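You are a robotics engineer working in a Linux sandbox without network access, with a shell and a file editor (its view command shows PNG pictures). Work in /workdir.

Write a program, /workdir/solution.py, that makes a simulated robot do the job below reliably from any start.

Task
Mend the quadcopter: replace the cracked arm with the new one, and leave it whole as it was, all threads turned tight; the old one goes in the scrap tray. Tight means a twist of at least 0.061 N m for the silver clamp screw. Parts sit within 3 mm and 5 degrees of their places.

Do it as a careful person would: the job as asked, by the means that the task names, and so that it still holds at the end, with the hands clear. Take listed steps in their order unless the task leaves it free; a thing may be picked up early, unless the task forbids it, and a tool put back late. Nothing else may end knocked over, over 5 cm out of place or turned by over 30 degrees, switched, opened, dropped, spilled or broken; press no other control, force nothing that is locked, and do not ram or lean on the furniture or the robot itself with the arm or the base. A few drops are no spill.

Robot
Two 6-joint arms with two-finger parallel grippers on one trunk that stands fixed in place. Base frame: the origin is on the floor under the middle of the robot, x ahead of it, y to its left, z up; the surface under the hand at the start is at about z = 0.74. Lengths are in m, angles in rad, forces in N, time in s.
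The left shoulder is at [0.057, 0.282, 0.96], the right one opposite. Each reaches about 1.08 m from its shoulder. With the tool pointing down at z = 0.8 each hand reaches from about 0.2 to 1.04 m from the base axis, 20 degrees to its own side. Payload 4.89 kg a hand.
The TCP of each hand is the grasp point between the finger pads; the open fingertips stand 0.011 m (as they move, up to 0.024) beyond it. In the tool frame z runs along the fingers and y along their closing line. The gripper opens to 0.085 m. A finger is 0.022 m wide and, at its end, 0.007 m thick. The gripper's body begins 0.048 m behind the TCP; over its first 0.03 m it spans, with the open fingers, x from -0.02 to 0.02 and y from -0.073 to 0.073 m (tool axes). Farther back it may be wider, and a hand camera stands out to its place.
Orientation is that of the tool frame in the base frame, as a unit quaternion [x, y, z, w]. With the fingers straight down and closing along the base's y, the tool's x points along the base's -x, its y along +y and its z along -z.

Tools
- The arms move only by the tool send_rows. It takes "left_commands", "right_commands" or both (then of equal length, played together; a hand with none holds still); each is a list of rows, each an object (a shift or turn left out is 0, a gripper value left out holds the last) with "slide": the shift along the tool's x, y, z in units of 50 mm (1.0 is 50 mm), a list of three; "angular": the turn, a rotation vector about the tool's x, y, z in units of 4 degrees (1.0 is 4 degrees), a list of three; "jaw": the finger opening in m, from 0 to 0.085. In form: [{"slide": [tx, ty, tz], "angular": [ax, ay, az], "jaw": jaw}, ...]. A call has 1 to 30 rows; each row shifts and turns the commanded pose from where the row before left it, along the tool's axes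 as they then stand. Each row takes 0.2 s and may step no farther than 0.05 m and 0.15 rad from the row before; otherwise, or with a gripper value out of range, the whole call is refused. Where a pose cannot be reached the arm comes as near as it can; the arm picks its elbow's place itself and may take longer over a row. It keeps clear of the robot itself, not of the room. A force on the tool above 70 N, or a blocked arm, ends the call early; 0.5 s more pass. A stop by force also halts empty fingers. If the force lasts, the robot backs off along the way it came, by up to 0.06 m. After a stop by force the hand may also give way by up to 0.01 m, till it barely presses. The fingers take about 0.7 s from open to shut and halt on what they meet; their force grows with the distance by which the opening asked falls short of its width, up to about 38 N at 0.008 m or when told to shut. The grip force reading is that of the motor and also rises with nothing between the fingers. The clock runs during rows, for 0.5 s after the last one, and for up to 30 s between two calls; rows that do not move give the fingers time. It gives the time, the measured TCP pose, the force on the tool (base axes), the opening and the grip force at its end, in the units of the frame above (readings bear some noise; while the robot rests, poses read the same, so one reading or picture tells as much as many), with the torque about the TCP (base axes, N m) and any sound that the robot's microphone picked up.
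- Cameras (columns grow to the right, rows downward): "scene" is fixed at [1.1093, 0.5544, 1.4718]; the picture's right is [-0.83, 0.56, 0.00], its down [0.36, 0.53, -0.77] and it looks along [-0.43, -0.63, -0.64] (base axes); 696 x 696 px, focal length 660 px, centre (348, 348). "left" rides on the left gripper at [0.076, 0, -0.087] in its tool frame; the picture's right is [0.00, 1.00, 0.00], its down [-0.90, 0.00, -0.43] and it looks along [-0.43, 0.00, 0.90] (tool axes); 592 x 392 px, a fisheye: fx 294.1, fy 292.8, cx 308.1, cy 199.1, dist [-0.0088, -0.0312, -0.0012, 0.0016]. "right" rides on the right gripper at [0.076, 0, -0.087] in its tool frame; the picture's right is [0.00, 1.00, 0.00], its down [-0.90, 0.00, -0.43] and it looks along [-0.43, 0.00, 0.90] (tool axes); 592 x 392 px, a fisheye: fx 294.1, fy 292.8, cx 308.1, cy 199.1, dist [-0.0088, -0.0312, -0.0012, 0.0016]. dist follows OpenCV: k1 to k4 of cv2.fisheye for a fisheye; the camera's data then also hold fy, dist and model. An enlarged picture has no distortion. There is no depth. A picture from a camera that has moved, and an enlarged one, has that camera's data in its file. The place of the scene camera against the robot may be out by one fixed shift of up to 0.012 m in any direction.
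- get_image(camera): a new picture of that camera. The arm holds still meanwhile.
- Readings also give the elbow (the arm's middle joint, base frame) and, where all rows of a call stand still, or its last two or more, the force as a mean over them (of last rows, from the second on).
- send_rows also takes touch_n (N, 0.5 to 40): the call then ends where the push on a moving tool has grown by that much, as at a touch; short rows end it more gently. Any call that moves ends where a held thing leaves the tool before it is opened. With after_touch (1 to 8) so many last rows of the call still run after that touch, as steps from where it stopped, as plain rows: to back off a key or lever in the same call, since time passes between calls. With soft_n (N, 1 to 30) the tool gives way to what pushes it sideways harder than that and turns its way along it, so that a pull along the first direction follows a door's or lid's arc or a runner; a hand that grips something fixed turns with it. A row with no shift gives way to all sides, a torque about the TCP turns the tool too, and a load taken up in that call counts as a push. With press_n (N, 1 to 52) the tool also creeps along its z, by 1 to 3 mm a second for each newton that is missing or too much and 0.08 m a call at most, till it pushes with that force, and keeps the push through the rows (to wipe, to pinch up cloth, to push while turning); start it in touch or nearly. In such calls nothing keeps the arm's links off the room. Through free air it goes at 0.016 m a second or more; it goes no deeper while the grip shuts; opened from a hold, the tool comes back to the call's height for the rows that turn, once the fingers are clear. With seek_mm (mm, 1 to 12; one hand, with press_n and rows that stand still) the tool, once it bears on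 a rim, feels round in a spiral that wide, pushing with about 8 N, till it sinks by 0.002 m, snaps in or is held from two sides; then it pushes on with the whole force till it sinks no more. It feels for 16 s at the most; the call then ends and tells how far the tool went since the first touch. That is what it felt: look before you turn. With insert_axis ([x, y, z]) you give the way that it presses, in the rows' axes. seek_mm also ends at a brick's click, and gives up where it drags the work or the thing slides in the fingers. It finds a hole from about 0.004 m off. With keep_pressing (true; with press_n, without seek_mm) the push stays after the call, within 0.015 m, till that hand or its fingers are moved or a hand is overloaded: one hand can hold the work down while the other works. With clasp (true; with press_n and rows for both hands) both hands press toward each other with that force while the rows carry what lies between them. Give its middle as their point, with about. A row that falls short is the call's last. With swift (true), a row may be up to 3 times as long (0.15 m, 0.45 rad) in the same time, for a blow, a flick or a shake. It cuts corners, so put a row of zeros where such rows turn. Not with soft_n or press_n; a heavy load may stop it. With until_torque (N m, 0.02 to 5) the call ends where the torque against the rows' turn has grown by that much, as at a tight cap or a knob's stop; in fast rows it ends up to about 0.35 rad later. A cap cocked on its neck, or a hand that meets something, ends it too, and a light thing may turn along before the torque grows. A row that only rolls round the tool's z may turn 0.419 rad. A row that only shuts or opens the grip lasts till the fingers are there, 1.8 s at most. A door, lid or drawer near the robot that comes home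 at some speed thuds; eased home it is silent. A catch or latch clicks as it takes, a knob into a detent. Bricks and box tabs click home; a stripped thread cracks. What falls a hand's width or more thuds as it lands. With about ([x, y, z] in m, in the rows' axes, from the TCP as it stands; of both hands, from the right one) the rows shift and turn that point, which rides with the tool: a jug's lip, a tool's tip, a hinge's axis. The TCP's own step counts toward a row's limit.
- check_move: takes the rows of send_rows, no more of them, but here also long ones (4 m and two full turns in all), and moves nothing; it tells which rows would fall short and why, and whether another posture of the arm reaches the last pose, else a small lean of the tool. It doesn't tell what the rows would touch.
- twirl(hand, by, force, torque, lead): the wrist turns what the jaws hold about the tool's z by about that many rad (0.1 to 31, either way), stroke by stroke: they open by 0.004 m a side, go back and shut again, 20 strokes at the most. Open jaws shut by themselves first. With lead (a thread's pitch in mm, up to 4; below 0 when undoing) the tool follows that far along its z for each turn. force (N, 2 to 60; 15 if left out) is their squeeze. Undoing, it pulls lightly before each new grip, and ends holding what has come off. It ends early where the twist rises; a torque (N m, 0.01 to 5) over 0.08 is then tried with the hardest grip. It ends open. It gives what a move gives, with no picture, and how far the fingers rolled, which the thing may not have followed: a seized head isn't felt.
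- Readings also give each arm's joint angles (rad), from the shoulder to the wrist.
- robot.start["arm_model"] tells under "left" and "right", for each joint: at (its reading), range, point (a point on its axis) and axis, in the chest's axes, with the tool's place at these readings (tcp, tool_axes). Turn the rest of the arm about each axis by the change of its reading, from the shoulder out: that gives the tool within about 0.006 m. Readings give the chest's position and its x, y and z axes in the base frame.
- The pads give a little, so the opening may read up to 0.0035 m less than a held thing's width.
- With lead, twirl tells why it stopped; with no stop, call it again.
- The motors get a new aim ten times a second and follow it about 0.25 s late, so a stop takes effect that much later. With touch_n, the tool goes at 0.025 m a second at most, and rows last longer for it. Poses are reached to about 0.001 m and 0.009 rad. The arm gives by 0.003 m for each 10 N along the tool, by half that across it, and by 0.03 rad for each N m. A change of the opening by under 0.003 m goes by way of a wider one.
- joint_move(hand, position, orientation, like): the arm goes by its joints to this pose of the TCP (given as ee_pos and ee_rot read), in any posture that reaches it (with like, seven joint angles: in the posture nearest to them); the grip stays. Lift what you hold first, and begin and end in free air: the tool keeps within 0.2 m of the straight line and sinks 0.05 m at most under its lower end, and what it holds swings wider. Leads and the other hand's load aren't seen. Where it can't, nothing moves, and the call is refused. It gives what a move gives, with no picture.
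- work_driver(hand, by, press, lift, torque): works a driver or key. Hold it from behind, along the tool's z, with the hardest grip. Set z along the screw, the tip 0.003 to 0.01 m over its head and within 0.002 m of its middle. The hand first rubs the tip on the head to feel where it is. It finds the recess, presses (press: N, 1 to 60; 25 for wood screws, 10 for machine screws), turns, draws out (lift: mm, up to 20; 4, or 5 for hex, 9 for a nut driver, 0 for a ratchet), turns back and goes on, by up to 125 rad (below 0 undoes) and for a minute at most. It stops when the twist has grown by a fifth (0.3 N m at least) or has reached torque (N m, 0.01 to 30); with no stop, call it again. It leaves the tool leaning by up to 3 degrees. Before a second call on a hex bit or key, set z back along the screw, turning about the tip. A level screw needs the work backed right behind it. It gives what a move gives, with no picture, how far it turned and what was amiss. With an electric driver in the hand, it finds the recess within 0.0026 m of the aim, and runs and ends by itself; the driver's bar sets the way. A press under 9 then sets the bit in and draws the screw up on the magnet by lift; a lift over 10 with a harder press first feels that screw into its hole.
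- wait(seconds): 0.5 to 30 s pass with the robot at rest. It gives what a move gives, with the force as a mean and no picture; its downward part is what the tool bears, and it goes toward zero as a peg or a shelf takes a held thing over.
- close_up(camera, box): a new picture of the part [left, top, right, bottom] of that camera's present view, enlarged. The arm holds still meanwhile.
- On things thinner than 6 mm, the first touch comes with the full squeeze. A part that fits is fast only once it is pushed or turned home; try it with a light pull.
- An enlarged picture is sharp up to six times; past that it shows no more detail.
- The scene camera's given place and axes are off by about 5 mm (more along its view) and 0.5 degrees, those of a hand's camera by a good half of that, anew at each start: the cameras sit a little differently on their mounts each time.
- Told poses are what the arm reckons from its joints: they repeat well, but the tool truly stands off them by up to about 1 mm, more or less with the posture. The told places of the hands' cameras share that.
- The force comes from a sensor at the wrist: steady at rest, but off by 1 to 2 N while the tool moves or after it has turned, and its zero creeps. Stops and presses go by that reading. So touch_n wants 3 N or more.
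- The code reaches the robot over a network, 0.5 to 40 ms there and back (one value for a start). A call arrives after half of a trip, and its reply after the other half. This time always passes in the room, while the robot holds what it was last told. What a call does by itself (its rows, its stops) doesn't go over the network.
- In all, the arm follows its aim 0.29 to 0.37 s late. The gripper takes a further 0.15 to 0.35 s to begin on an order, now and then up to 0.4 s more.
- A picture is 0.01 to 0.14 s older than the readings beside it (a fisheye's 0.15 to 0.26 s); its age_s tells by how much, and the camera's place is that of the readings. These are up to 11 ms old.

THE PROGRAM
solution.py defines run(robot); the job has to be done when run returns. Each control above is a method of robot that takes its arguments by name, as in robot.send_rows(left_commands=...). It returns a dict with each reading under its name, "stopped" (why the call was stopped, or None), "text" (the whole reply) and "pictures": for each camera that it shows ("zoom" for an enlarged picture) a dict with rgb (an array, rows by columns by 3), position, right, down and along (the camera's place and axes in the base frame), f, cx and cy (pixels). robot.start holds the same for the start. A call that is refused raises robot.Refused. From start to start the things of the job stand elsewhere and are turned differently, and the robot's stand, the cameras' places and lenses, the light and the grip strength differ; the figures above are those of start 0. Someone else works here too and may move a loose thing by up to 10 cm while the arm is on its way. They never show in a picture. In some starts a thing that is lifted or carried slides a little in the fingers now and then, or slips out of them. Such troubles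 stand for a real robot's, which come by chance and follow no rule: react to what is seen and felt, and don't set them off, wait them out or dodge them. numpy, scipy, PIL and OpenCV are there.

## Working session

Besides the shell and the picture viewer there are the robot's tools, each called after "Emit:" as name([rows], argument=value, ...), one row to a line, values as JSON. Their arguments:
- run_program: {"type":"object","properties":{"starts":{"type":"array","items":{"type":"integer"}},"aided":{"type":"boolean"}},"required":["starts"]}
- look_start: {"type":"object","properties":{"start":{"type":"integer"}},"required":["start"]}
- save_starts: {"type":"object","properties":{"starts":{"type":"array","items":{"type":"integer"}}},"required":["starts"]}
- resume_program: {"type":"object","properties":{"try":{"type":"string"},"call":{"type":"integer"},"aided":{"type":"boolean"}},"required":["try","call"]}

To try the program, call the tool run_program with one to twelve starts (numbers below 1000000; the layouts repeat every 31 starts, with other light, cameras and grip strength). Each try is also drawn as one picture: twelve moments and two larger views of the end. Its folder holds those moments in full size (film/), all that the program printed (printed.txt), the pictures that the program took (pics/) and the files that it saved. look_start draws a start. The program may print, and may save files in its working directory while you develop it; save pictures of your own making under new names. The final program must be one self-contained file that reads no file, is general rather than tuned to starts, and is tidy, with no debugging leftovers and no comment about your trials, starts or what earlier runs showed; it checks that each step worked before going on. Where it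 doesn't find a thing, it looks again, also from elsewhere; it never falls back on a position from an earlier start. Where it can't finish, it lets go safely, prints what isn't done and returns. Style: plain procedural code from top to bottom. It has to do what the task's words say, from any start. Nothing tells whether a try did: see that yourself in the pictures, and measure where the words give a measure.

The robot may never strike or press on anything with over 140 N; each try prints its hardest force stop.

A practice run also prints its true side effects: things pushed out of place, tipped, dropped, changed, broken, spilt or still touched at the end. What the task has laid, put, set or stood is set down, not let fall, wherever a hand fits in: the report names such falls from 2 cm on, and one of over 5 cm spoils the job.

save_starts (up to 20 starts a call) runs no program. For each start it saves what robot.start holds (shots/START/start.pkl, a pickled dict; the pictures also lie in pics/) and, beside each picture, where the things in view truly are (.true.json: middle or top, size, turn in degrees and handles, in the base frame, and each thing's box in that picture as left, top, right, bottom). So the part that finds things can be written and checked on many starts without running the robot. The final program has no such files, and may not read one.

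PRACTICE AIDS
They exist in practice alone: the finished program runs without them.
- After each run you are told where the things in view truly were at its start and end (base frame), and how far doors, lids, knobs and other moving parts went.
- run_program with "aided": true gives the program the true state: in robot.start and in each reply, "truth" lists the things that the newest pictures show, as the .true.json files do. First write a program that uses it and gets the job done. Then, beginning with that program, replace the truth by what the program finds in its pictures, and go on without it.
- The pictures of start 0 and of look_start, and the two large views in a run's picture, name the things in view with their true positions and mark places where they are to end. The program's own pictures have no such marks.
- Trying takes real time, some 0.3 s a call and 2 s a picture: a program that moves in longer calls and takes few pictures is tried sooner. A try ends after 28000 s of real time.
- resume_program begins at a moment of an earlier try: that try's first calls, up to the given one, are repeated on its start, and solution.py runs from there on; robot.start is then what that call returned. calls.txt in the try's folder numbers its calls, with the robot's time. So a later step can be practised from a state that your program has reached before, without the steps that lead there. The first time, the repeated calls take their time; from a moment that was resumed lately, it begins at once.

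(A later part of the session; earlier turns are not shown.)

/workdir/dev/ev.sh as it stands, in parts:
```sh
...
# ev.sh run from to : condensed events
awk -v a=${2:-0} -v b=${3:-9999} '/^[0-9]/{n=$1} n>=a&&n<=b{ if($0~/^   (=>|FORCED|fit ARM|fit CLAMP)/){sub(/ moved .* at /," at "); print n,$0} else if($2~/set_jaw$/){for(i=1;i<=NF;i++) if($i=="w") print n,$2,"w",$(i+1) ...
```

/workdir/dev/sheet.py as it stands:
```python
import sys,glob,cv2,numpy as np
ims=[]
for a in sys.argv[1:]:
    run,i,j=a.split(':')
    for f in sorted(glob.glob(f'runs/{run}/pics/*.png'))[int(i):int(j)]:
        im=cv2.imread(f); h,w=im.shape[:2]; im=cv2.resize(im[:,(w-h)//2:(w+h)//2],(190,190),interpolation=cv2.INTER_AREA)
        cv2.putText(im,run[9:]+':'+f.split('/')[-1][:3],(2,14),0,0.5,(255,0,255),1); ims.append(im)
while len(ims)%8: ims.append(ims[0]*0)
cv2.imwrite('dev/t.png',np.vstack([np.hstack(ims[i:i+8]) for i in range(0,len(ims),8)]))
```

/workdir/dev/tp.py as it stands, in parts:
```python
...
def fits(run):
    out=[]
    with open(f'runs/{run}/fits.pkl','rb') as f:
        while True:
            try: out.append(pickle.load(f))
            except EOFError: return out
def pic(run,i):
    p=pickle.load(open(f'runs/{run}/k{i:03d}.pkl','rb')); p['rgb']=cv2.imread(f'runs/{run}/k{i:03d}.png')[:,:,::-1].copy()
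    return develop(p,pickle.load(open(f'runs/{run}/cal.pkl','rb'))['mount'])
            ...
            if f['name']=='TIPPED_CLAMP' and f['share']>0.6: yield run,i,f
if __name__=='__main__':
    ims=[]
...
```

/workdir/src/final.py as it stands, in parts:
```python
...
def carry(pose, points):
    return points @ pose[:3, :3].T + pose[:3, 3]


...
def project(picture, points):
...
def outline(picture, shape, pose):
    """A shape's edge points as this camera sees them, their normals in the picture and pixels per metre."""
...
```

Emit:
run_program(starts=[85,86,87,88,89,90,91,92,93,94,66,72], aided=true)

```text
start 85: the program ran to its end; ended at 667 s after 316 calls; force stops 0; side effects: none; picture: runs/030_start85/film.png
truly, at the start (base frame, m): new arm middle [0.635, -0.044, 0.761], turned -82.0 degrees; red arm clamp middle [0.859, 0.09, 0.769], turned -180.0 degrees; cracked arm middle [0.818, 0.09, 0.772], turned -180.0 degrees; scrap tray top [0.775, -0.172, 0.744], turned -120.0 degrees; scrap tray middle [0.775, -0.172, 0.755], turned -120.0 degrees
truly, at the end (base frame, m): new arm middle [0.819, 0.089, 0.772], turned 180.0 degrees; red arm clamp middle [0.859, 0.089, 0.769], turned 180.0 degrees; silver clamp screw middle [0.872, 0.089, 0.766], turned 28.0 degrees; silver clamp screw middle [0.846, 0.089, 0.766], turned -7.0 degrees; cracked arm middle [0.766, -0.166, 0.756], turned -119.0 degrees; scrap tray top [0.775, -0.172, 0.744], turned -120.0 degrees; long-range quadcopter middle [0.928, 0.09, 0.778], turned -134.0 degrees; yellow hex driver middle [1.08, 0.228, 0.815], turned -135.0 degrees; scrap tray middle [0.775, -0.172, 0.755], turned -120.0 degrees; leaflet middle [1.109, -0.115, 0.873], turned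 -136.0 degrees
The new arm is fitted, both screws are tight and the cracked arm lies in the tray.

start 86: the program ran to its end; ended at 632 s after 325 calls; force stops 0; side effects: none; picture: runs/030_start86/film.png
truly, at the start (base frame, m): new arm middle [0.67, -0.133, 0.761], turned 43.0 degrees; red arm clamp middle [0.824, 0.054, 0.769], turned 180.0 degrees; silver clamp screw middle [0.837, 0.054, 0.766], turned -135.0 degrees; silver clamp screw middle [0.811, 0.054, 0.766], turned -135.0 degrees; cracked arm middle [0.783, 0.054, 0.772], turned 180.0 degrees; scrap tray top [0.765, -0.205, 0.744], turned -134.0 degrees; scrap tray middle [0.765, -0.205, 0.755], turned -134.0 degrees
truly, at the end (base frame, m): new arm middle [0.783, 0.056, 0.772], turned 180.0 degrees; red arm clamp middle [0.824, 0.055, 0.769], turned 179.0 degrees; silver clamp screw middle [0.837, 0.055, 0.766], turned 0.0 degrees; silver clamp screw middle [0.811, 0.055, 0.766], turned -7.0 degrees; cracked arm middle [0.774, -0.211, 0.756], turned 46.0 degrees; scrap tray top [0.765, -0.205, 0.744], turned -134.0 degrees; long-range quadcopter middle [0.893, 0.054, 0.778], turned -136.0 degrees; yellow hex driver middle [1.045, 0.192, 0.815], turned -135.0 degrees; scrap tray middle [0.765, -0.205, 0.755], turned -134.0 degrees; leaflet middle [1.051, -0.171, 0.873], turned -137.0 degrees
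The new arm is fitted, both screws are tight and the cracked arm lies in the tray.

start 87: the program ran to its end; ended at 526 s after 246 calls; force stops 0; side effects: none; picture: runs/030_start87/film.png
truly, at the start (base frame, m): new arm middle [0.621, -0.086, 0.766], turned 164.0 degrees; red arm clamp middle [0.789, 0.019, 0.769], turned 180.0 degrees; silver clamp screw middle [0.802, 0.019, 0.766], turned -135.0 degrees; silver clamp screw middle [0.776, 0.019, 0.766], turned -135.0 degrees; cracked arm middle [0.748, 0.019, 0.772], turned 180.0 degrees; scrap tray top [0.694, -0.225, 0.744], turned -143.0 degrees; scrap tray middle [0.694, -0.225, 0.755], turned -143.0 degrees; leaflet middle [0.967, -0.269, 0.873], turned -135.0 degrees; long-range quadcopter middle [0.858, 0.019, 0.778], turned -135.0 degrees
truly, at the end (base frame, m): new arm middle [0.748, 0.019, 0.772], turned 180.0 degrees; red arm clamp middle [0.789, 0.019, 0.769], turned 180.0 degrees; silver clamp screw middle [0.802, 0.019, 0.766], turned 4.0 degrees; silver clamp screw middle [0.776, 0.019, 0.766], turned 2.0 degrees; cracked arm middle [0.692, -0.227, 0.765], turned 37.0 degrees; scrap tray top [0.694, -0.225, 0.744], turned -143.0 degrees; long-range quadcopter middle [0.858, 0.019, 0.778], turned -135.0 degrees; yellow hex driver middle [1.01, 0.157, 0.815], turned -135.0 degrees; scrap tray middle [0.694, -0.225, 0.755], turned -143.0 degrees; leaflet middle [0.967, -0.269, 0.873], turned -135.0 degrees
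The new arm is fitted, both screws are tight and the cracked arm lies in the tray.

start 88: the program ran to its end; ended at 632 s after 309 calls; force stops 0; side effects: none; picture: runs/030_start88/film.png
truly, at the start (base frame, m): new arm middle [0.78, 0.005, 0.766], turned -63.0 degrees; red arm clamp middle [0.895, 0.125, 0.769], turned 180.0 degrees; silver clamp screw middle [0.908, 0.125, 0.766], turned -135.0 degrees; silver clamp screw middle [0.882, 0.125, 0.766], turned -135.0 degrees; cracked arm middle [0.854, 0.125, 0.772], turned 180.0 degrees; scrap tray top [0.844, -0.123, 0.744], turned -135.0 degrees; scrap tray middle [0.844, -0.123, 0.755], turned -135.0 degrees
truly, at the end (base frame, m): new arm middle [0.854, 0.126, 0.772], turned 179.0 degrees; red arm clamp middle [0.895, 0.126, 0.769], turned 179.0 degrees; silver clamp screw middle [0.908, 0.126, 0.766], turned 3.0 degrees; silver clamp screw middle [0.882, 0.126, 0.766], turned 4.0 degrees; cracked arm middle [0.848, -0.132, 0.756], turned 41.0 degrees; scrap tray top [0.844, -0.123, 0.744], turned -135.0 degrees; long-range quadcopter middle [0.964, 0.125, 0.778], turned -136.0 degrees; yellow hex driver middle [1.116, 0.263, 0.815], turned -135.0 degrees; scrap tray middle [0.844, -0.123, 0.755], turned -135.0 degrees; leaflet middle [1.15, -0.059, 0.873], turned -133.0 degrees
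The new arm is fitted, both screws are tight and the cracked arm lies in the tray.

start 89: the program ran to its end; ended at 681 s after 327 calls; force stops 0; side effects: none; picture: runs/030_start89/film.png
truly, at the start (base frame, m): new arm middle [0.736, -0.011, 0.766], turned -177.0 degrees; red arm clamp middle [0.895, 0.125, 0.769], turned 180.0 degrees; cracked arm middle [0.854, 0.125, 0.772], turned 180.0 degrees; scrap tray top [0.818, -0.162, 0.744], turned -135.0 degrees; scrap tray middle [0.818, -0.162, 0.755], turned -135.0 degrees
truly, at the end (base frame, m): new arm middle [0.854, 0.127, 0.772], turned 179.0 degrees; red arm clamp middle [0.895, 0.126, 0.769], turned 179.0 degrees; silver clamp screw middle [0.908, 0.126, 0.766], turned 16.0 degrees; silver clamp screw middle [0.882, 0.126, 0.766], turned 6.0 degrees; cracked arm middle [0.831, -0.177, 0.756], turned 44.0 degrees; scrap tray top [0.818, -0.162, 0.744], turned -135.0 degrees; long-range quadcopter middle [0.964, 0.125, 0.778], turned -136.0 degrees; yellow hex driver middle [1.116, 0.263, 0.815], turned -135.0 degrees; leaflet middle [1.16, -0.043, 0.873], turned -134.0 degrees; scrap tray middle [0.818, -0.162, 0.755], turned -135.0 degrees
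The new arm is fitted, both screws are tight and the cracked arm lies in the tray.

start 90: the program ran to its end; ended at 1628 s after 762 calls; force stops 0; side effects: none; picture: runs/030_start90/film.png
truly, at the start (base frame, m): new arm middle [0.703, 0.002, 0.761], turned -1.0 degrees; red arm clamp middle [0.859, 0.09, 0.769], turned 180.0 degrees; silver clamp screw middle [0.872, 0.09, 0.766], turned -135.0 degrees; silver clamp screw middle [0.846, 0.09, 0.766], turned -135.0 degrees; cracked arm middle [0.818, 0.09, 0.772], turned 180.0 degrees; scrap tray top [0.796, -0.154, 0.744], turned -142.0 degrees; scrap tray middle [0.796, -0.154, 0.755], turned -142.0 degrees
truly, at the end (base frame, m): new arm middle [0.703, 0.002, 0.761], turned -1.0 degrees; red arm clamp middle [0.86, 0.16, 0.751], turned 179.0 degrees; silver clamp screw middle [0.873, 0.16, 0.759], turned 22.0 degrees; silver clamp screw middle [0.847, 0.16, 0.759], turned 46.0 degrees; cracked arm middle [0.842, 0.15, 0.754], turned 168.0 degrees; scrap tray top [0.796, -0.154, 0.744], turned -142.0 degrees; long-range quadcopter middle [0.929, 0.09, 0.778], turned -136.0 degrees; yellow hex driver middle [1.081, 0.227, 0.815], turned -135.0 degrees; scrap tray middle [0.796, -0.154, 0.755], turned -142.0 degrees; leaflet middle [1.064, -0.14, 0.873], turned -134.0 degrees
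Stopped, as the cracked arm does not lie in the tray. Not done: lay the cracked arm in the tray, fit the new arm, put the clamp back, tighten the screws.

start 91: the program ran to its end; ended at 599 s after 300 calls; force stops 0; side effects: none; picture: runs/030_start91/film.png
truly, at the start (base frame, m): new arm middle [0.57, -0.118, 0.761], turned -7.0 degrees; red arm clamp middle [0.789, 0.019, 0.769], turned -180.0 degrees; silver clamp screw middle [0.802, 0.019, 0.766], turned -135.0 degrees; silver clamp screw middle [0.776, 0.019, 0.766], turned -135.0 degrees; cracked arm middle [0.748, 0.019, 0.772], turned -180.0 degrees; scrap tray top [0.731, -0.22, 0.744], turned -132.0 degrees; scrap tray middle [0.731, -0.22, 0.755], turned -132.0 degrees
truly, at the end (base frame, m): new arm middle [0.748, 0.02, 0.772], turned 180.0 degrees; red arm clamp middle [0.789, 0.02, 0.769], turned 180.0 degrees; silver clamp screw middle [0.802, 0.02, 0.766], turned 8.0 degrees; silver clamp screw middle [0.776, 0.02, 0.766], turned 11.0 degrees; cracked arm middle [0.74, -0.228, 0.756], turned 46.0 degrees; long-range quadcopter middle [0.858, 0.019, 0.778], turned -135.0 degrees; yellow hex driver middle [1.01, 0.157, 0.815], turned -135.0 degrees; scrap tray middle [0.731, -0.22, 0.755], turned -132.0 degrees; leaflet middle [1.041, -0.177, 0.873], turned -133.0 degrees
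The new arm is fitted, both screws are tight and the cracked arm lies in the tray.

start 92: the program ran to its end; ended at 686 s after 328 calls; force stops 0; side effects: none; picture: runs/030_start92/film.png
truly, at the start (base frame, m): new arm middle [0.685, -0.014, 0.761], turned 71.0 degrees; red arm clamp middle [0.859, 0.09, 0.769], turned 180.0 degrees; silver clamp screw middle [0.872, 0.09, 0.766], turned -135.0 degrees; silver clamp screw middle [0.846, 0.09, 0.766], turned -135.0 degrees; cracked arm middle [0.818, 0.09, 0.772], turned 180.0 degrees; scrap tray top [0.757, -0.17, 0.744], turned -128.0 degrees; scrap tray middle [0.757, -0.17, 0.755], turned -128.0 degrees
truly, at the end (base frame, m): new arm middle [0.818, 0.089, 0.772], turned -180.0 degrees; red arm clamp middle [0.859, 0.089, 0.769], turned -180.0 degrees; silver clamp screw middle [0.872, 0.089, 0.766], turned 15.0 degrees; silver clamp screw middle [0.846, 0.089, 0.766], turned 7.0 degrees; cracked arm middle [0.749, -0.168, 0.756], turned 49.0 degrees; scrap tray top [0.758, -0.171, 0.744], turned -128.0 degrees; long-range quadcopter middle [0.928, 0.089, 0.778], turned -135.0 degrees; yellow hex driver middle [1.081, 0.227, 0.815], turned -135.0 degrees; scrap tray middle [0.758, -0.171, 0.755], turned -128.0 degrees; leaflet middle [1.093, -0.134, 0.873], turned -136.0 degrees
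The new arm is fitted, both screws are tight and the cracked arm lies in the tray.

start 93: the program ran to its end; ended at 641 s after 308 calls; force stops 0; side effects: none; picture: runs/030_start93/film.png
truly, at the start (base frame, m): new arm middle [0.625, 0.044, 0.761], turned -56.0 degrees; red arm clamp middle [0.824, 0.054, 0.769], turned 180.0 degrees; silver clamp screw middle [0.837, 0.054, 0.766], turned -135.0 degrees; silver clamp screw middle [0.811, 0.054, 0.766], turned -135.0 degrees; cracked arm middle [0.783, 0.054, 0.772], turned 180.0 degrees; scrap tray top [0.725, -0.176, 0.744], turned -160.0 degrees; scrap tray middle [0.725, -0.176, 0.755], turned -160.0 degrees; long-range quadcopter middle [0.893, 0.054, 0.778], turned -135.0 degrees
truly, at the end (base frame, m): new arm middle [0.783, 0.053, 0.772], turned -179.0 degrees; red arm clamp middle [0.824, 0.053, 0.769], turned -179.0 degrees; silver clamp screw middle [0.837, 0.054, 0.766], turned 21.0 degrees; silver clamp screw middle [0.811, 0.053, 0.766], turned 18.0 degrees; cracked arm middle [0.722, -0.166, 0.756], turned 19.0 degrees; scrap tray top [0.725, -0.177, 0.744], turned -160.0 degrees; long-range quadcopter middle [0.893, 0.054, 0.778], turned -135.0 degrees; yellow hex driver middle [1.045, 0.192, 0.815], turned -135.0 degrees; scrap tray middle [0.725, -0.177, 0.755], turned -160.0 degrees; leaflet middle [1.068, -0.144, 0.873], turned -134.0 degrees
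The new arm is fitted, both screws are tight and the cracked arm lies in the tray.

start 94: the program ran to its end; ended at 518 s after 244 calls; force stops 0; side effects: none; picture: runs/030_start94/film.png
truly, at the start (base frame, m): new arm middle [0.668, -0.058, 0.761], turned 40.0 degrees; red arm clamp middle [0.859, 0.09, 0.769], turned 180.0 degrees; silver clamp screw middle [0.872, 0.09, 0.766], turned -135.0 degrees; silver clamp screw middle [0.846, 0.09, 0.766], turned -135.0 degrees; cracked arm middle [0.818, 0.09, 0.772], turned 180.0 degrees; scrap tray top [0.805, -0.21, 0.744], turned 163.0 degrees; scrap tray middle [0.805, -0.21, 0.755], turned 163.0 degrees
truly, at the end (base frame, m): new arm middle [0.818, 0.089, 0.772], turned -180.0 degrees; red arm clamp middle [0.859, 0.089, 0.769], turned -180.0 degrees; silver clamp screw middle [0.872, 0.089, 0.766], turned 17.0 degrees; silver clamp screw middle [0.846, 0.089, 0.766], turned 16.0 degrees; cracked arm middle [0.8, -0.228, 0.756], turned -18.0 degrees; scrap tray top [0.805, -0.21, 0.744], turned 163.0 degrees; long-range quadcopter middle [0.928, 0.089, 0.778], turned -134.0 degrees; yellow hex driver middle [1.081, 0.227, 0.815], turned -135.0 degrees; leaflet middle [1.142, -0.074, 0.873], turned -135.0 degrees; scrap tray middle [0.805, -0.21, 0.755], turned 163.0 degrees
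The new arm is fitted, both screws are tight and the cracked arm lies in the tray.

start 66: the program ran to its end; ended at 400 s after 171 calls; force stops 0; side effects: ra cracked was dropped, not set down; picture: runs/030_start66/film.png
truly, at the start (base frame, m): new arm middle [0.684, -0.041, 0.761], turned 3.0 degrees; red arm clamp middle [0.859, 0.09, 0.769], turned 180.0 degrees; silver clamp screw middle [0.872, 0.09, 0.766], turned -135.0 degrees; silver clamp screw middle [0.846, 0.09, 0.766], turned -135.0 degrees; cracked arm middle [0.818, 0.09, 0.772], turned 180.0 degrees; scrap tray top [0.776, -0.145, 0.744], turned -139.0 degrees; scrap tray middle [0.776, -0.145, 0.755], turned -139.0 degrees; yellow hex driver middle [1.081, 0.227, 0.815], turned -135.0 degrees; long-range quadcopter middle [0.928, 0.09, 0.778], turned -135.0 degrees
truly, at the end (base frame, m): new arm middle [0.684, -0.041, 0.761], turned 3.0 degrees; red arm clamp middle [0.859, 0.157, 0.751], turned -180.0 degrees; silver clamp screw middle [0.872, 0.158, 0.759], turned 28.0 degrees; silver clamp screw middle [0.846, 0.158, 0.759], turned 50.0 degrees; cracked arm middle [0.625, -0.051, 0.754], turned 59.0 degrees; scrap tray top [0.776, -0.145, 0.744], turned -139.0 degrees; scrap tray middle [0.776, -0.145, 0.755], turned -139.0 degrees
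Stopped, as the cracked arm was not found. Not done: lay the cracked arm in the tray, fit the new arm, put the clamp back, tighten the screws.

start 72: the program ran to its end; ended at 622 s after 307 calls; force stops 0; side effects: none; picture: runs/030_start72/film.png
truly, at the start (base frame, m): new arm middle [0.65, -0.105, 0.766], turned 71.0 degrees; red arm clamp middle [0.644, 0.071, 0.769], turned -135.0 degrees; silver clamp screw middle [0.653, 0.08, 0.766], turned -90.0 degrees; silver clamp screw middle [0.635, 0.062, 0.766], turned -90.0 degrees; cracked arm middle [0.615, 0.042, 0.772], turned -135.0 degrees; scrap tray top [0.784, -0.132, 0.744], turned -93.0 degrees; yellow hex driver middle [0.703, 0.325, 0.815], turned -90.0 degrees; long-range quadcopter middle [0.693, 0.12, 0.778], turned -90.0 degrees; scrap tray middle [0.784, -0.132, 0.755], turned -93.0 degrees; leaflet middle [0.963, 0.131, 0.873], turned -88.0 degrees; white cell collar middle [0.673, 0.595, 0.744], turned -87.0 degrees; contact board middle [0.738, 0.595, 0.749], turned 88.0 degrees
truly, at the end (base frame, m): new arm middle [0.614, 0.044, 0.772], turned -136.0 degrees; red arm clamp middle [0.644, 0.072, 0.769], turned -137.0 degrees; silver clamp screw middle [0.653, 0.081, 0.766], turned 55.0 degrees; silver clamp screw middle [0.634, 0.063, 0.766], turned 52.0 degrees; cracked arm middle [0.771, -0.127, 0.756], turned -94.0 degrees; scrap tray top [0.784, -0.132, 0.744], turned -93.0 degrees; long-range quadcopter middle [0.693, 0.12, 0.778], turned -91.0 degrees; yellow hex driver middle [0.703, 0.325, 0.815], turned -90.0 degrees; scrap tray middle [0.784, -0.132, 0.755], turned -93.0 degrees; leaflet middle [0.963, 0.131, 0.873], turned -88.0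 degrees
The new arm is fitted, both screws are tight and the cracked arm lies in the tray.
```

```bash
cd /workdir; grep -H "FORCED" runs/030*/log.txt | sed 's#runs/030_##; s#/log.txt##' | awk '{k=$1" "$4; a[k]=$0} END{for(k in a)print a[k]}' | sort; cat dev/ev.sh; dev/ev.sh 030_start90 88 190 | cut -c1-190 | head -90
```

```text
start66:   FORCED DROP scrap_cracked_arm 0.46
start72:   FORCED PIVOT fit_new_arm -0.0008 [90]
start72:   FORCED PIVOT scrap_cracked_arm -0.0008 [92]
start85:   FORCED DROP scrap_cracked_arm 0.76
start86:   FORCED PIVOT fit_new_arm -0.0008 [6]
start86:   FORCED PIVOT scrap_cracked_arm -0.0008 [92]
start87:   FORCED DROP scrap_cracked_arm 0.6
start88:   FORCED PIVOT fit_new_arm -0.0008 [92]
start88:   FORCED PIVOT scrap_cracked_arm -0.0008 [90]
start89:   FORCED PIVOT fit_new_arm -0.0008 [90]
start89:   FORCED PIVOT scrap_cracked_arm -0.0008 [92]
start90:   FORCED PIVOT scrap_cracked_arm -0.0008 [112]
start91:   FORCED PIVOT fit_new_arm -0.0008 [92]
start91:   FORCED PIVOT scrap_cracked_arm -0.0008 [92]
start92:   FORCED DROP scrap_cracked_arm 0.78
start92:   FORCED PIVOT fit_new_arm -0.0008 [92]
start93:   FORCED DROP scrap_cracked_arm 0.77
start93:   FORCED PIVOT fit_new_arm -0.0008 [92]
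start94:   FORCED PIVOT scrap_cracked_arm -0.0008 [92]
#!/bin/sh
# ev.sh run from to : condensed events
awk -v a=${2:-0} -v b=${3:-9999} '/^[0-9]/{n=$1} n>=a&&n<=b{ if($0~/^   (=>|FORCED|fit ARM|fit CLAMP)/){sub(/ moved .* at /," at "); print n,$0} else if($2~/set_jaw$/){for(i=1;i<=NF;i++) if($i=="w") print n,$2,"w",$(i+1)} else if($0~/left the tool|thud/) print n,$2,"LOST/THUD"}' runs/$1/log.txt | tr -s ' ' | cut -c1-${W:-110}
94 lift_cracked_arm/take/set_jaw w 16.1
96 => lifts_freely True 
98 => lifts_freely True 
102 FORCED PIVOT scrap_cracked_arm -0.0008 [112]
111 fit ARM93 share 0.25 at [879.5 131.3 752.6] ERR [54.2 13.5 44.5] [-1.3 109.1 -0.9]
111 fit ARM93 share 0.06 at [706.3 166.3 761.4] ERR [-3.7 12.3 -122.6] [142.8 9.7 101.6]
112 fit ARM48 share 0.29 at [878.5 136.4 752.2] ERR [53.1 8.7 42.9] [0.3 110.4 0.3]
112 fit ARM48 share 0.30 at [830.8 145.1 751.7] ERR [34.5 9.3 -1.9] [-148.2 0.7 -101.7]
113 fit ARM140 share 0.35 at [883.0 135.9 754.9] ERR [57.4 8.4 46.0] [0.3 108.9 0.4]
113 fit ARM140 share 0.08 at [700.0 156.1 763.0] ERR [-3.9 23.5 -127.1] [-145.7 2.5 -103.2]
117 fit ARM93 share 0.30 at [879.4 131.2 752.6] ERR [54.3 13.6 44.4] [-0.5 109.1 -0.3]
117 fit ARM93 share 0.07 at [705.9 162.0 761.5] ERR [-3.6 16.6 -122.3] [144.3 6.3 102.7]
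118 fit ARM48 share 0.23 at [878.0 134.4 744.7] ERR [46.1 10.8 45.5] [-0.5 110.6 -1.5]
118 fit ARM48 share 0.31 at [830.6 145.1 753.5] ERR [36.1 9.4 -2.8] [-148.1 0.3 -101.5]
119 fit ARM140 share 0.33 at [883.6 135.8 754.3] ERR [57.0 8.4 46.8] [0.3 109.0 0.2]
119 fit ARM140 share 0.05 at [700.8 154.8 761.2] ERR [-5.1 24.6 -125.6] [-145.1 4.4 -103.0]
126 fit ARM93 share 0.31 at [879.2 130.7 752.7] ERR [54.3 14.2 44.3] [-0.5 109.1 -0.3]
126 fit ARM93 share 0.06 at [698.4 142.3 761.7] ERR [-4.7 37.3 -125.7] [-142.7 9.7 -101.5]
127 fit ARM48 share 0.31 at [883.6 135.2 752.0] ERR [54.9 8.9 47.7] [0.7 114.5 0.5]
127 fit ARM48 share 0.31 at [830.1 144.9 753.7] ERR [36.1 9.7 -3.3] [-148.7 0.6 -100.5]
128 fit ARM140 share 0.36 at [883.1 135.6 753.9] ERR [56.5 8.7 46.5] [0.3 109.6 0.3]
128 fit ARM140 share 0.07 at [699.8 152.8 762.7] ERR [-4.1 26.7 -126.6] [-144.6 5.1 -102.7]
132 fit ARM93 share 0.35 at [879.7 130.9 752.6] ERR [54.4 13.9 44.8] [-0.5 109.1 -0.3]
132 fit ARM93 share 0.07 at [706.9 167.4 761.5] ERR [-3.6 11.0 -122.3] [142.4 10.6 101.3]
133 fit ARM48 share 0.23 at [879.5 134.3 744.6] ERR [46.6 10.6 47.0] [-0.9 113.7 -1.3]
133 fit ARM48 share 0.31 at [831.0 145.0 753.8] ERR [36.5 9.3 -2.5] [-148.2 0.3 -101.2]
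134 fit ARM140 share 0.35 at [883.3 135.8 754.5] ERR [57.1 8.5 46.4] [0.4 108.7 0.3]
134 fit ARM140 share 0.07 at [702.1 136.8 761.2] ERR [-3.4 42.0 -121.1] [-138.7 17.8 -99.0]
142 fit ARM93 share 0.29 at [879.2 131.1 752.7] ERR [54.2 13.8 44.2] [-0.6 109.1 -0.3]
142 fit ARM93 share 0.07 at [705.8 165.7 761.5] ERR [-3.8 12.9 -123.0] [143.1 9.1 101.8]
143 fit ARM48 share 0.24 at [878.6 134.3 743.2] ERR [45.0 10.7 46.7] [-0.7 112.2 -1.4]
143 fit ARM48 share 0.31 at [830.4 145.2 753.4] ERR [35.9 9.3 -3.0] [-148.2 0.7 -101.6]
144 fit ARM140 share 0.32 at [882.7 135.9 755.0] ERR [57.3 8.4 45.7] [0.3 108.6 0.4]
144 fit ARM140 share 0.06 at [700.3 152.5 761.2] ERR [-5.2 26.9 -125.6] [-144.3 6.2 -102.6]
149 fit ARM93 share 0.31 at [879.5 131.0 752.7] ERR [54.3 13.9 44.6] [-0.4 109.1 -0.2]
149 fit ARM93 share 0.08 at [699.8 151.2 761.7] ERR [-4.9 28.3 -126.0] [-145.6 2.8 -103.6]
150 fit ARM48 share 0.29 at [878.5 136.4 753.3] ERR [54.1 8.8 42.4] [0.4 110.4 0.4]
150 fit ARM48 share 0.30 at [830.7 144.9 753.2] ERR [35.9 9.5 -2.6] [-148.5 0.6 -100.8]
151 fit ARM140 share 0.37 at [883.5 135.8 753.9] ERR [56.6 8.4 46.8] [0.4 109.4 0.3]
151 fit ARM140 share 0.07 at [700.1 153.4 762.7] ERR [-4.0 26.1 -126.5] [-145.1 4.6 -102.1]
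156 fit ARM93 share 0.32 at [879.5 130.8 752.7] ERR [54.4 14.1 44.5] [-0.5 109.1 -0.3]
156 fit ARM93 share 0.07 at [706.6 165.0 761.5] ERR [-3.5 13.5 -122.1] [143.1 9.1 101.8]
157 fit ARM48 share 0.30 at [883.8 135.2 752.2] ERR [55.2 8.9 47.9] [0.5 114.0 0.4]
157 fit ARM48 share 0.30 at [830.6 144.9 753.5] ERR [36.1 9.5 -2.7] [-148.4 0.4 -100.9]
158 fit ARM140 share 0.35 at [883.4 135.5 753.9] ERR [56.6 8.7 46.8] [0.4 109.0 0.3]
158 fit ARM140 share 0.05 at [700.0 150.7 763.1] ERR [-3.4 28.7 -126.2] [-144.2 6.5 -101.5]
160 fit ARM48 share 0.30 at [883.4 134.3 754.7] ERR [57.4 9.9 46.7] [-1.2 114.9 -1.4]
160 fit ARM48 share 0.25 at [837.0 144.6 748.4] ERR [33.8 8.6 5.1] [152.7 -0.6 95.3]
160 => pick_arm None 
166 fit ARM93 share 0.29 at [879.6 130.9 752.7] ERR [54.4 13.9 44.6] [-0.6 109.1 -0.3]
166 fit ARM93 share 0.07 at [704.6 158.5 761.5] ERR [-3.7 20.2 -122.9] [145.3 3.7 103.4]
167 fit ARM48 share 0.28 at [883.8 135.2 752.8] ERR [55.8 8.9 47.6] [0.6 113.2 0.5]
167 fit ARM48 share 0.33 at [830.6 144.8 753.8] ERR [36.3 9.6 -2.9] [-148.7 0.7 -100.8]
168 fit ARM140 share 0.34 at [883.6 135.5 753.0] ERR [55.9 8.6 47.4] [0.4 109.6 0.3]
168 fit ARM140 share 0.06 at [701.6 139.8 762.4] ERR [-2.7 39.2 -122.6] [-140.6 14.9 -99.2]
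172 fit ARM93 share 0.29 at [879.5 131.1 752.6] ERR [54.3 13.7 44.5] [-0.6 109.1 -0.3]
172 fit ARM93 share 0.07 at [706.8 168.1 761.5] ERR [-3.7 10.4 -122.5] [142.2 11.1 101.2]
173 fit ARM48 share 0.21 at [877.7 134.2 748.3] ERR [49.4 11.0 44.0] [-0.8 110.7 -1.4]
173 fit ARM48 share 0.29 at [830.4 145.0 753.9] ERR [36.4 9.4 -3.1] [-148.4 0.5 -101.5]
174 fit ARM140 share 0.33 at [882.7 135.6 755.6] ERR [57.9 8.7 45.5] [0.2 108.6 0.2]
174 fit ARM140 share 0.06 at [701.8 136.1 760.7] ERR [-3.9 42.8 -121.1] [-138.7 18.4 -98.6]
181 fit ARM93 share 0.30 at [879.3 130.9 752.6] ERR [54.2 14.0 44.4] [-0.6 109.1 -0.4]
181 fit ARM93 share 0.08 at [698.4 144.5 761.6] ERR [-5.0 35.1 -126.1] [-143.4 8.2 -102.0]
182 fit ARM48 share 0.28 at [878.1 136.4 751.3] ERR [52.2 8.8 42.8] [0.3 108.6 0.3]
182 fit ARM48 share 0.28 at [830.2 145.2 753.3] ERR [35.7 9.3 -3.1] [-147.9 0.5 -101.9]
183 fit ARM140 share 0.35 at [883.4 135.9 754.5] ERR [57.1 8.3 46.6] [0.4 108.9 0.3]
183 fit ARM140 share 0.07 at [700.8 155.8 763.3] ERR [-3.3 23.6 -126.5] [-146.1 2.8 -102.1]
187 fit ARM93 share 0.31 at [879.6 131.2 752.6] ERR [54.3 13.7 44.6] [-0.5 109.1 -0.3]
187 fit ARM93 share 0.06 at [706.6 165.7 761.5] ERR [-3.6 12.7 -122.2] [143.0 9.2 101.8]
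188 fit ARM48 share 0.22 at [879.7 134.2 745.9] ERR [47.9 10.7 46.7] [-0.8 110.9 -1.4]
188 fit ARM48 share 0.30 at [830.8 145.2 754.0] ERR [36.6 9.2 -2.8] [-148.2 0.5 -101.4]
189 fit ARM140 share 0.34 at [880.2 132.7 756.1] ERR [57.6 12.0 43.6] [0.3 109.0 0.2]
189 fit ARM140 share 0.05 at [700.4 148.7 761.6] ERR [-4.5 30.6 -125.0] [-143.2 9.2 -101.4]
```

```bash
cd /workdir; python dev/sheet.py 030_start90:19:43 030_start66:19:35
```

```text
(no output)
```

View /workdir/dev/t.png

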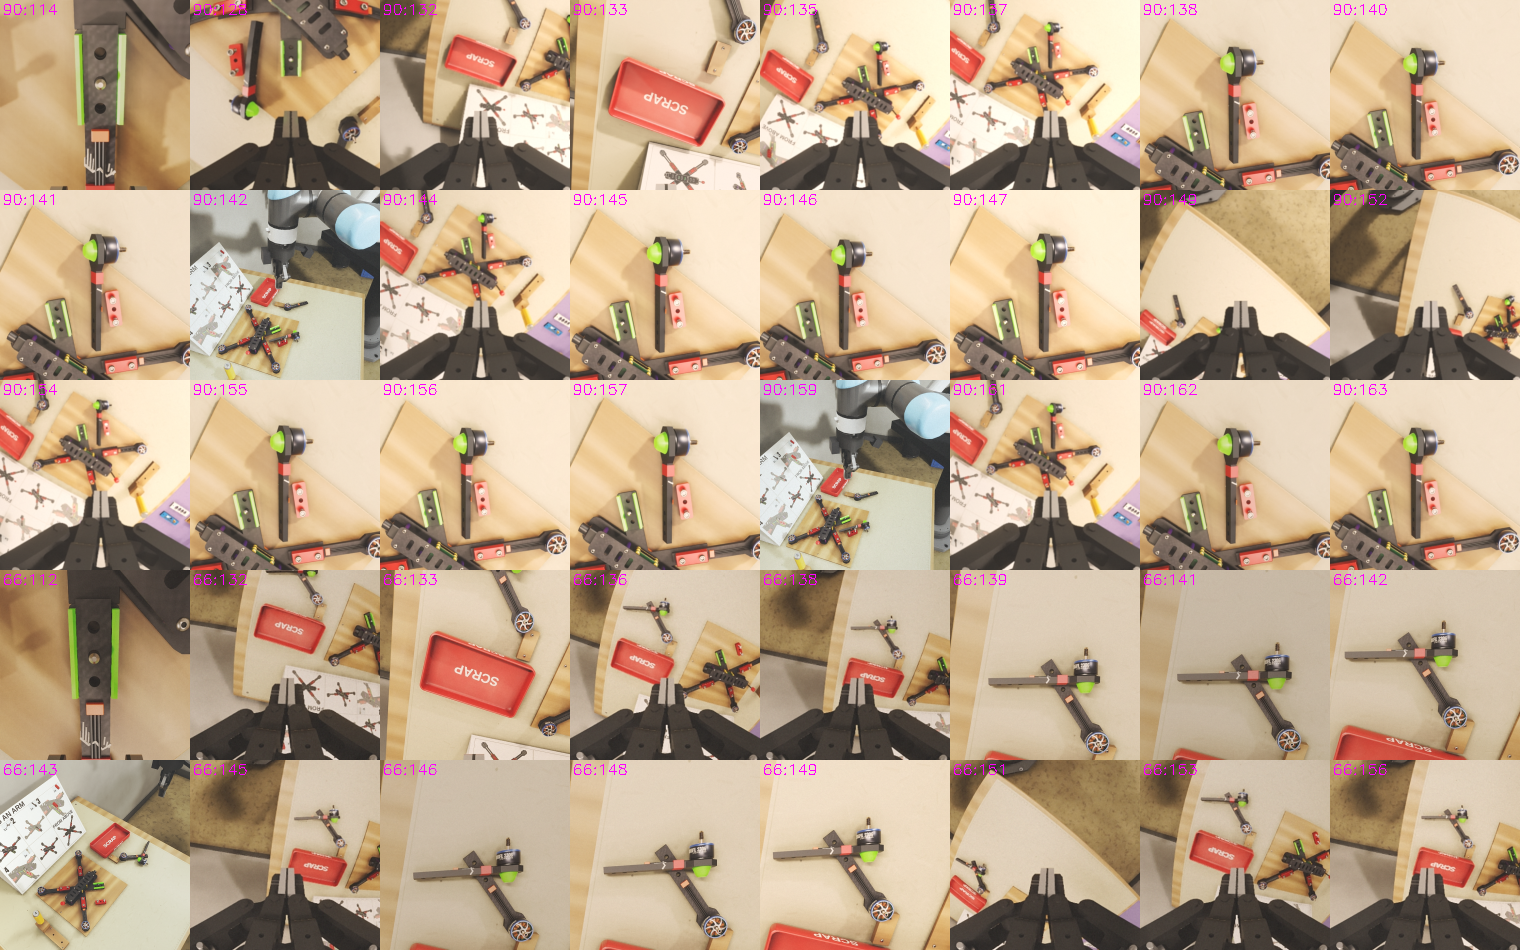

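```bash
cd /workdir; sed -n '/^10[4-9] .*survey.snap/,/^114 /p' runs/030_start90/log.txt | cut -c1-170 | head -40; echo; sed -n '/FORCED DROP/,$p' runs/030_start66/log.txt | cut -c1-200 | head -45; cat > dev/show.py <<'E'
import sys; sys.path.insert(0,'dev')
from tp import *
def draw(p,shape,pose,txt=''):
    im=p['rgb'][:,:,::-1].copy(); pts,_,_=outline(p,shape,pose)
    for x,y in project(p,carry(pose,pts)): cv2.circle(im,(int(round(x)),int(round(y))),1,(255,255,0),-1)
    cv2.putText(im,txt,(5,25),0,0.8,(255,0,0),2); return cv2.resize(im,(560,560),interpolation=cv2.INTER_AREA)
def sheet(ims,n=3):
    while len(ims)%n: ims.append(ims[0]*0)
    cv2.imwrite('dev/t.png',np.vstack([np.hstack(ims[i:i+n]) for i in range(0,len(ims),n)]))
if __name__=='__main__':
    ims=[]
    for a in sys.argv[1:]:
        run,i=a.split(':'); f=max([f for f in fits(run) if f['id']==int(i)],key=lambda f:f['share'])
        ims.append(draw(pic(run,int(i)),f['shape'],f['pose'],f"{f['name']} {f['share']:.2f}"))
    sheet(ims)
E
python dev/show.py 030_start90:111 030_start90:113 030_start90:160 030_start66:112 030_start66:113 030_start66:114
```

```text
105 locate/survey/snap PIC left TRUTH new[703 2 761]/-1/6 red[860 161 751]/179/0 sil[873 160 759]/22/0 sil[847 160 759]/46/0 cra[844 152 754]/169/112 scr[796 -154 755]/-1
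   search scrap tray0 [794 -154 740] yaw 36 like 1.00
106 find_tray/locate/zoom PIC left TRUTH new[703 2 761]/-1/6 red[860 161 751]/179/0 sil[873 160 759]/22/0 sil[847 160 759]/46/0 cra[844 152 754]/169/112 scr[796 -154 755]
   fit TRAY share 0.66 moved [-0.1 0.1 -0.0] [0.0 0.0 2.1] at [793.7 -153.8 739.6] ERR [1.7 -1.6 -0.4] [0.0 -0.0 -179.9]
   fit TRAY share 0.66 moved [0.1 -0.1 -0.0] [-0.0 -0.0 2.1] at [793.7 -153.8 739.6] ERR [1.7 -1.6 -0.4] [-0.0 -0.0 0.1]
107 locate/survey/travel t 243.6 p [814.3 92.2 1070.3] F [7.7 -5.0 2.1] Tz 0.05 w 0.0 g 34.5 j6 -0.002  
108 locate/survey/snap PIC left TRUTH new[703 2 761]/-1/6 red[860 161 751]/179/0 sil[873 160 759]/22/0 sil[847 160 759]/46/0 cra[844 152 754]/169/112 lon[929 90 778]/-136
   search cracked arm48 [883 136 753] yaw 168 like 0.48
   search cracked arm93 [882 135 753] yaw 168 like 0.64
   search cracked arm140 [881 135 753] yaw 168 like 0.30
   search cracked arm180 [881 137 753] yaw 172 like 0.18
109 locate/survey/travel t 249.8 p [859.2 139.2 1068.7] F [8.2 -4.9 2.5] Tz 0.07 w 0.0 g 34.3 j6 -0.002  
110 locate/survey/snap PIC left TRUTH new[703 2 761]/-1/6 red[860 161 751]/179/0 sil[873 160 759]/22/0 sil[847 160 759]/46/0 cra[844 152 754]/169/112 lon[929 90 778]/-136
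   search cracked arm48 [881 135 753] yaw 168 like 0.37
   search cracked arm-48 [879 133 753] yaw 168 like 0.16
   search cracked arm93 [880 134 753] yaw 168 like 0.70
   search cracked arm140 [881 135 753] yaw 168 like 0.24
111 scrap_cracked_arm/locate/zoom PIC left TRUTH new[703 2 761]/-1/6 red[860 161 751]/179/0 sil[873 160 759]/22/0 sil[847 160 759]/46/0 cra[844 152 754]/169/112 lon[929 9
   fit ARM93 share 0.25 moved [0.1 2.7 -0.0] [-0.0 0.0 -0.4] at [879.5 131.3 752.6] ERR [54.2 13.5 44.5] [-1.3 109.1 -0.9]
   fit ARM93 share 0.06 moved [3.1 15.5 0.0] [0.0 -0.0 -6.8] at [706.3 166.3 761.4] ERR [-3.7 12.3 -122.6] [142.8 9.7 101.6]
112 scrap_cracked_arm/locate/zoom PIC left TRUTH new[703 2 761]/-1/6 red[860 161 751]/179/0 sil[873 160 759]/22/0 sil[847 160 759]/46/0 cra[844 152 754]/169/112 lon[929 9
   fit ARM48 share 0.29 moved [3.1 -0.6 -0.6] [-0.0 1.3 1.4] at [878.5 136.4 752.2] ERR [53.1 8.7 42.9] [0.3 110.4 0.3]
   fit ARM48 share 0.30 moved [2.5 -9.2 -3.5] [-0.1 -1.9 1.5] at [830.8 145.1 751.7] ERR [34.5 9.3 -1.9] [-148.2 0.7 -101.7]
113 scrap_cracked_arm/locate/zoom PIC left TRUTH new[703 2 761]/-1/6 red[860 161 751]/179/0 sil[873 160 759]/22/0 sil[847 160 759]/46/0 cra[844 152 754]/169/112 lon[929 9
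   fit ARM140 share 0.35 moved [-1.5 -1.8 2.4] [-0.1 -0.2 1.4] at [883.0 135.9 754.9] ERR [57.4 8.4 46.0] [0.3 108.9 0.4]
   fit ARM140 share 0.08 moved [-1.9 -3.7 1.3] [0.2 -0.2 3.2] at [700.0 156.1 763.0] ERR [-3.9 23.5 -127.1] [-145.7 2.5 -103.2]
114 scrap_cracked_arm/locate/likely_places PIC scene TRUTH new[703 2 761]/-1/6 red[860 161 751]/179/0 sil[873 160 759]/22/0 sil[847 160 759]/46/0 cra[844 152 754]/169/112

   FORCED DROP scrap_cracked_arm 0.46
101 scrap_cracked_arm/lay_in_tray/carry_arm t 229.6 p [715.1 -19.6 882.8] F [4.7 -0.2 3.2] Tz -0.2 w 25.9 g 0.0 j6 1.164  ['heard: thud']
102 scrap_cracked_arm/lay_in_tray/carry_arm t 230.8 p [715.1 -19.6 882.8] F [4.6 0.0 3.6] Tz -0.21 w 0.0 g 17.2 j6 1.164  
103 scrap_cracked_arm/lay_in_tray/carry_arm t 232.8 p [776.6 -143.3 883.2] F [4.7 -0.4 3.9] Tz -0.21 w 0.0 g 17.7 j6 1.25  
104 locate/survey/travel t 235.6 p [736.3 -122.3 1067.3] F [2.7 -0.5 1.5] Tz -0.16 w 0.0 g 17.7 j6 0.007  
105 locate/survey/snap PIC left TRUTH new[684 -41 761]/3/6 red[859 157 751]/-180/0 sil[872 158 759]/28/0 sil[846 158 759]/50/0 cra[625 -51 754]/59/107 scr[776 -145 755]/-139/0 lon[928 89 778]/-134/0
   search scrap tray0 [777 -145 740] yaw 40 like 1.00
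106 find_tray/locate/zoom PIC left TRUTH new[684 -41 761]/3/6 red[859 157 751]/-180/0 sil[872 158 759]/28/0 sil[846 158 759]/50/0 cra[625 -51 754]/59/107 scr[776 -145 755]/-139/0 lon[928 89 778]/-134/
   fit TRAY share 0.62 moved [0.4 -0.2 0.0] [0.0 -0.0 0.8] at [777.1 -144.8 740.4] ERR [-0.9 0.6 0.4] [0.0 0.0 179.8]
   fit TRAY share 0.62 moved [-0.4 0.2 0.0] [-0.0 0.0 0.8] at [777.1 -144.8 740.4] ERR [-0.9 0.6 0.4] [-0.0 0.0 -0.2]
   search cracked arm93 [614 -92 753] yaw 52 like 0.20
   search cracked arm-93 [615 -92 753] yaw 60 like 0.51
   search cracked arm-140 [619 -93 753] yaw 60 like 0.18
107 locate/survey/travel t 240.2 p [715.2 -20.0 1070.2] F [3.1 -0.5 1.8] Tz -0.15 w 0.0 g 17.6 j6 0.0  
108 locate/survey/snap PIC left TRUTH new[684 -41 761]/3/6 red[859 157 751]/-180/0 sil[872 158 759]/28/0 sil[846 158 759]/50/0 cra[625 -51 754]/59/107 scr[776 -145 755]/-139/0 lon[928 89 778]/-134/0
   search cracked arm-93 [615 -93 753] yaw 60 like 0.26
109 locate/survey/travel t 250.1 p [615.2 -92.4 1070.2] F [2.4 -0.2 2.0] Tz -0.13 w 0.0 g 17.7 j6 -0.002  
110 locate/survey/snap PIC left TRUTH new[684 -41 761]/3/6 red[859 157 751]/-180/0 sil[872 158 759]/28/0 sil[846 158 759]/50/0 cra[625 -51 754]/59/107 scr[776 -145 755]/-139/0
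   search cracked arm-93 [614 -94 753] yaw 60 like 0.16
111 scrap_cracked_arm/locate/zoom PIC left TRUTH new[684 -41 761]/3/6 red[859 157 751]/-180/0 sil[872 158 759]/28/0 sil[846 158 759]/50/0 cra[625 -51 754]/59/107 scr[776 -145 755]/-139/0
   fit ARM-93 share 0.39 moved [2.9 -0.6 0.0] [0.0 -0.0 -0.9] at [615.7 -91.3 753.5] ERR [-30.2 -46.6 8.0] [4.4 2.9 55.9]
   fit ARM-93 share 0.10 moved [-0.8 -0.4 -0.0] [-0.0 0.0 -0.6] at [721.0 53.1 762.4] ERR [82.8 92.1 5.1] [-3.4 5.2 -123.6]
112 scrap_cracked_arm/locate/zoom PIC left TRUTH new[684 -41 761]/3/6 red[859 157 751]/-180/0 sil[872 158 759]/28/0 sil[846 158 759]/50/0 cra[625 -51 754]/59/107 scr[776 -145 755]/-139/0
   fit ARM-140 share 0.26 moved [3.9 -2.6 -5.1] [0.5 0.6 1.3] at [619.4 -90.7 748.5] ERR [-27.1 -46.3 2.6] [4.6 3.6 58.1]
   fit ARM-140 share 0.07 moved [-1.6 -10.0 0.1] [0.1 -0.2 3.6] at [708.2 62.7 762.6] ERR [70.6 102.3 6.5] [-3.3 5.0 -119.4]
113 scrap_cracked_arm/locate/zoom PIC left TRUTH new[684 -41 761]/3/6 red[859 157 751]/-180/0 sil[872 158 759]/28/0 sil[846 158 759]/50/0 cra[625 -51 754]/59/107 scr[776 -145 755]/-139/0
   fit ARM-48 share 0.44 moved [-5.4 -3.4 9.6] [1.3 -1.7 3.3] at [712.2 -38.9 762.7] ERR [69.3 0.6 6.7] [-16.6 -1.7 -178.9]
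   fit ARM-48 share 0.41 moved [-10.7 8.0 7.2] [1.8 1.4 2.8] at [642.1 -42.8 763.8] ERR [-0.4 0.4 15.2] [2.0 10.2 -0.3]
114 scrap_cracked_arm/locate/likely_places PIC scene TRUTH new[684 -41 761]/3/6 red[859 157 751]/-180/0 sil[872 158 759]/28/0 sil[846 158 759]/50/0 cra[625 -51 754]/59/107 scr[776 -145 755]/-139/0
   search cracked arm0 [685 -68 753] yaw 180 like 0.27
   search cracked arm48 [685 -68 753] yaw 180 like 0.23
   search cracked arm-48 [685 -62 753] yaw -176 like 0.30
   search cracked arm-93 [592 -123 753] yaw 60 like 0.48
   search cracked arm-140 [596 -124 753] yaw 60 like 0.35
   search cracked arm180 [594 -122 753] yaw 56 like 0.17
   search cracked arm0 [689 -52 774] yaw -172 like 0.32
115 locate/survey/travel t 266.3 p [592.8 -122.4 1070.7] F [2.8 -0.3 2.2] Tz -0.12 w 0.0 g 17.4 j6 0.0  
116 locate/survey/snap PIC left TRUTH new[684 -41 761]/3/6 red[859 157 751]/-180/0 sil[872 158 759]/28/0 sil[846 158 759]/50/0 cra[625 -51 754]/59/107 scr[776 -145 755]/-139/0
   search cracked arm-93 [615 -92 753] yaw 60 like 0.17
117 scrap_cracked_arm/locate/zoom PIC left TRUTH new[684 -41 761]/3/6 red[859 157 751]/-180/0 sil[872 158 759]/28/0 sil[846 158 759]/50/0 cra[625 -51 754]/59/107 scr[776 -145 755]/-139/0
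   fit ARM-93 share 0.37 moved [1.3 -0.5 0.0] [0.0 -0.0 -1.1] at [615.7 -91.1 753.5] ERR [-30.2 -46.4 7.9] [4.4 2.9 55.8]
   fit ARM-93 share 0.10 moved [-1.1 5.5 -0.0] [-0.0 0.0 -4.3] at [727.2 52.0 762.5] ERR [88.9 90.6 4.4] [-3.6 5.1 -127.4]
118 scrap_cracked_arm/locate/zoom PIC left TRUTH new[684 -41 761]/3/6 red[859 157 751]/-180/0 sil[872 158 759]/28/0 sil[846 158 759]/50/0 cra[625 -51 754]/59/107 scr[776 -145 755]/-139/0
   fit ARM-140 share 0.29 moved [4.3 -1.5 -2.8] [0.5 0.3 1.6] at [619.5 -90.3 750.9] ERR [-26.7 -45.9 4.9] [4.8 3.4 58.4]
   fit ARM-140 share 0.08 moved [-2.4 -10.0 0.0] [0.0 0.0 3.1] at [709.5 63.0 762.5] ERR [71.9 102.5 6.3] [-3.1 5.2 -120.0]Traceback (most recent call last):
  File "/workdir/dev/show.py", line 13, in <module>
    run,i=a.split(':'); f=max([f for f in fits(run) if f['id']==int(i)],key=lambda f:f['share'])
                          ~~~^^^^^^^^^^^^^^^^^^^^^^^^^^^^^^^^^^^^^^^^^^^^^^^^^^^^^^^^^^^^^^^^^^^
ValueError: max() iterable argument is empty
```

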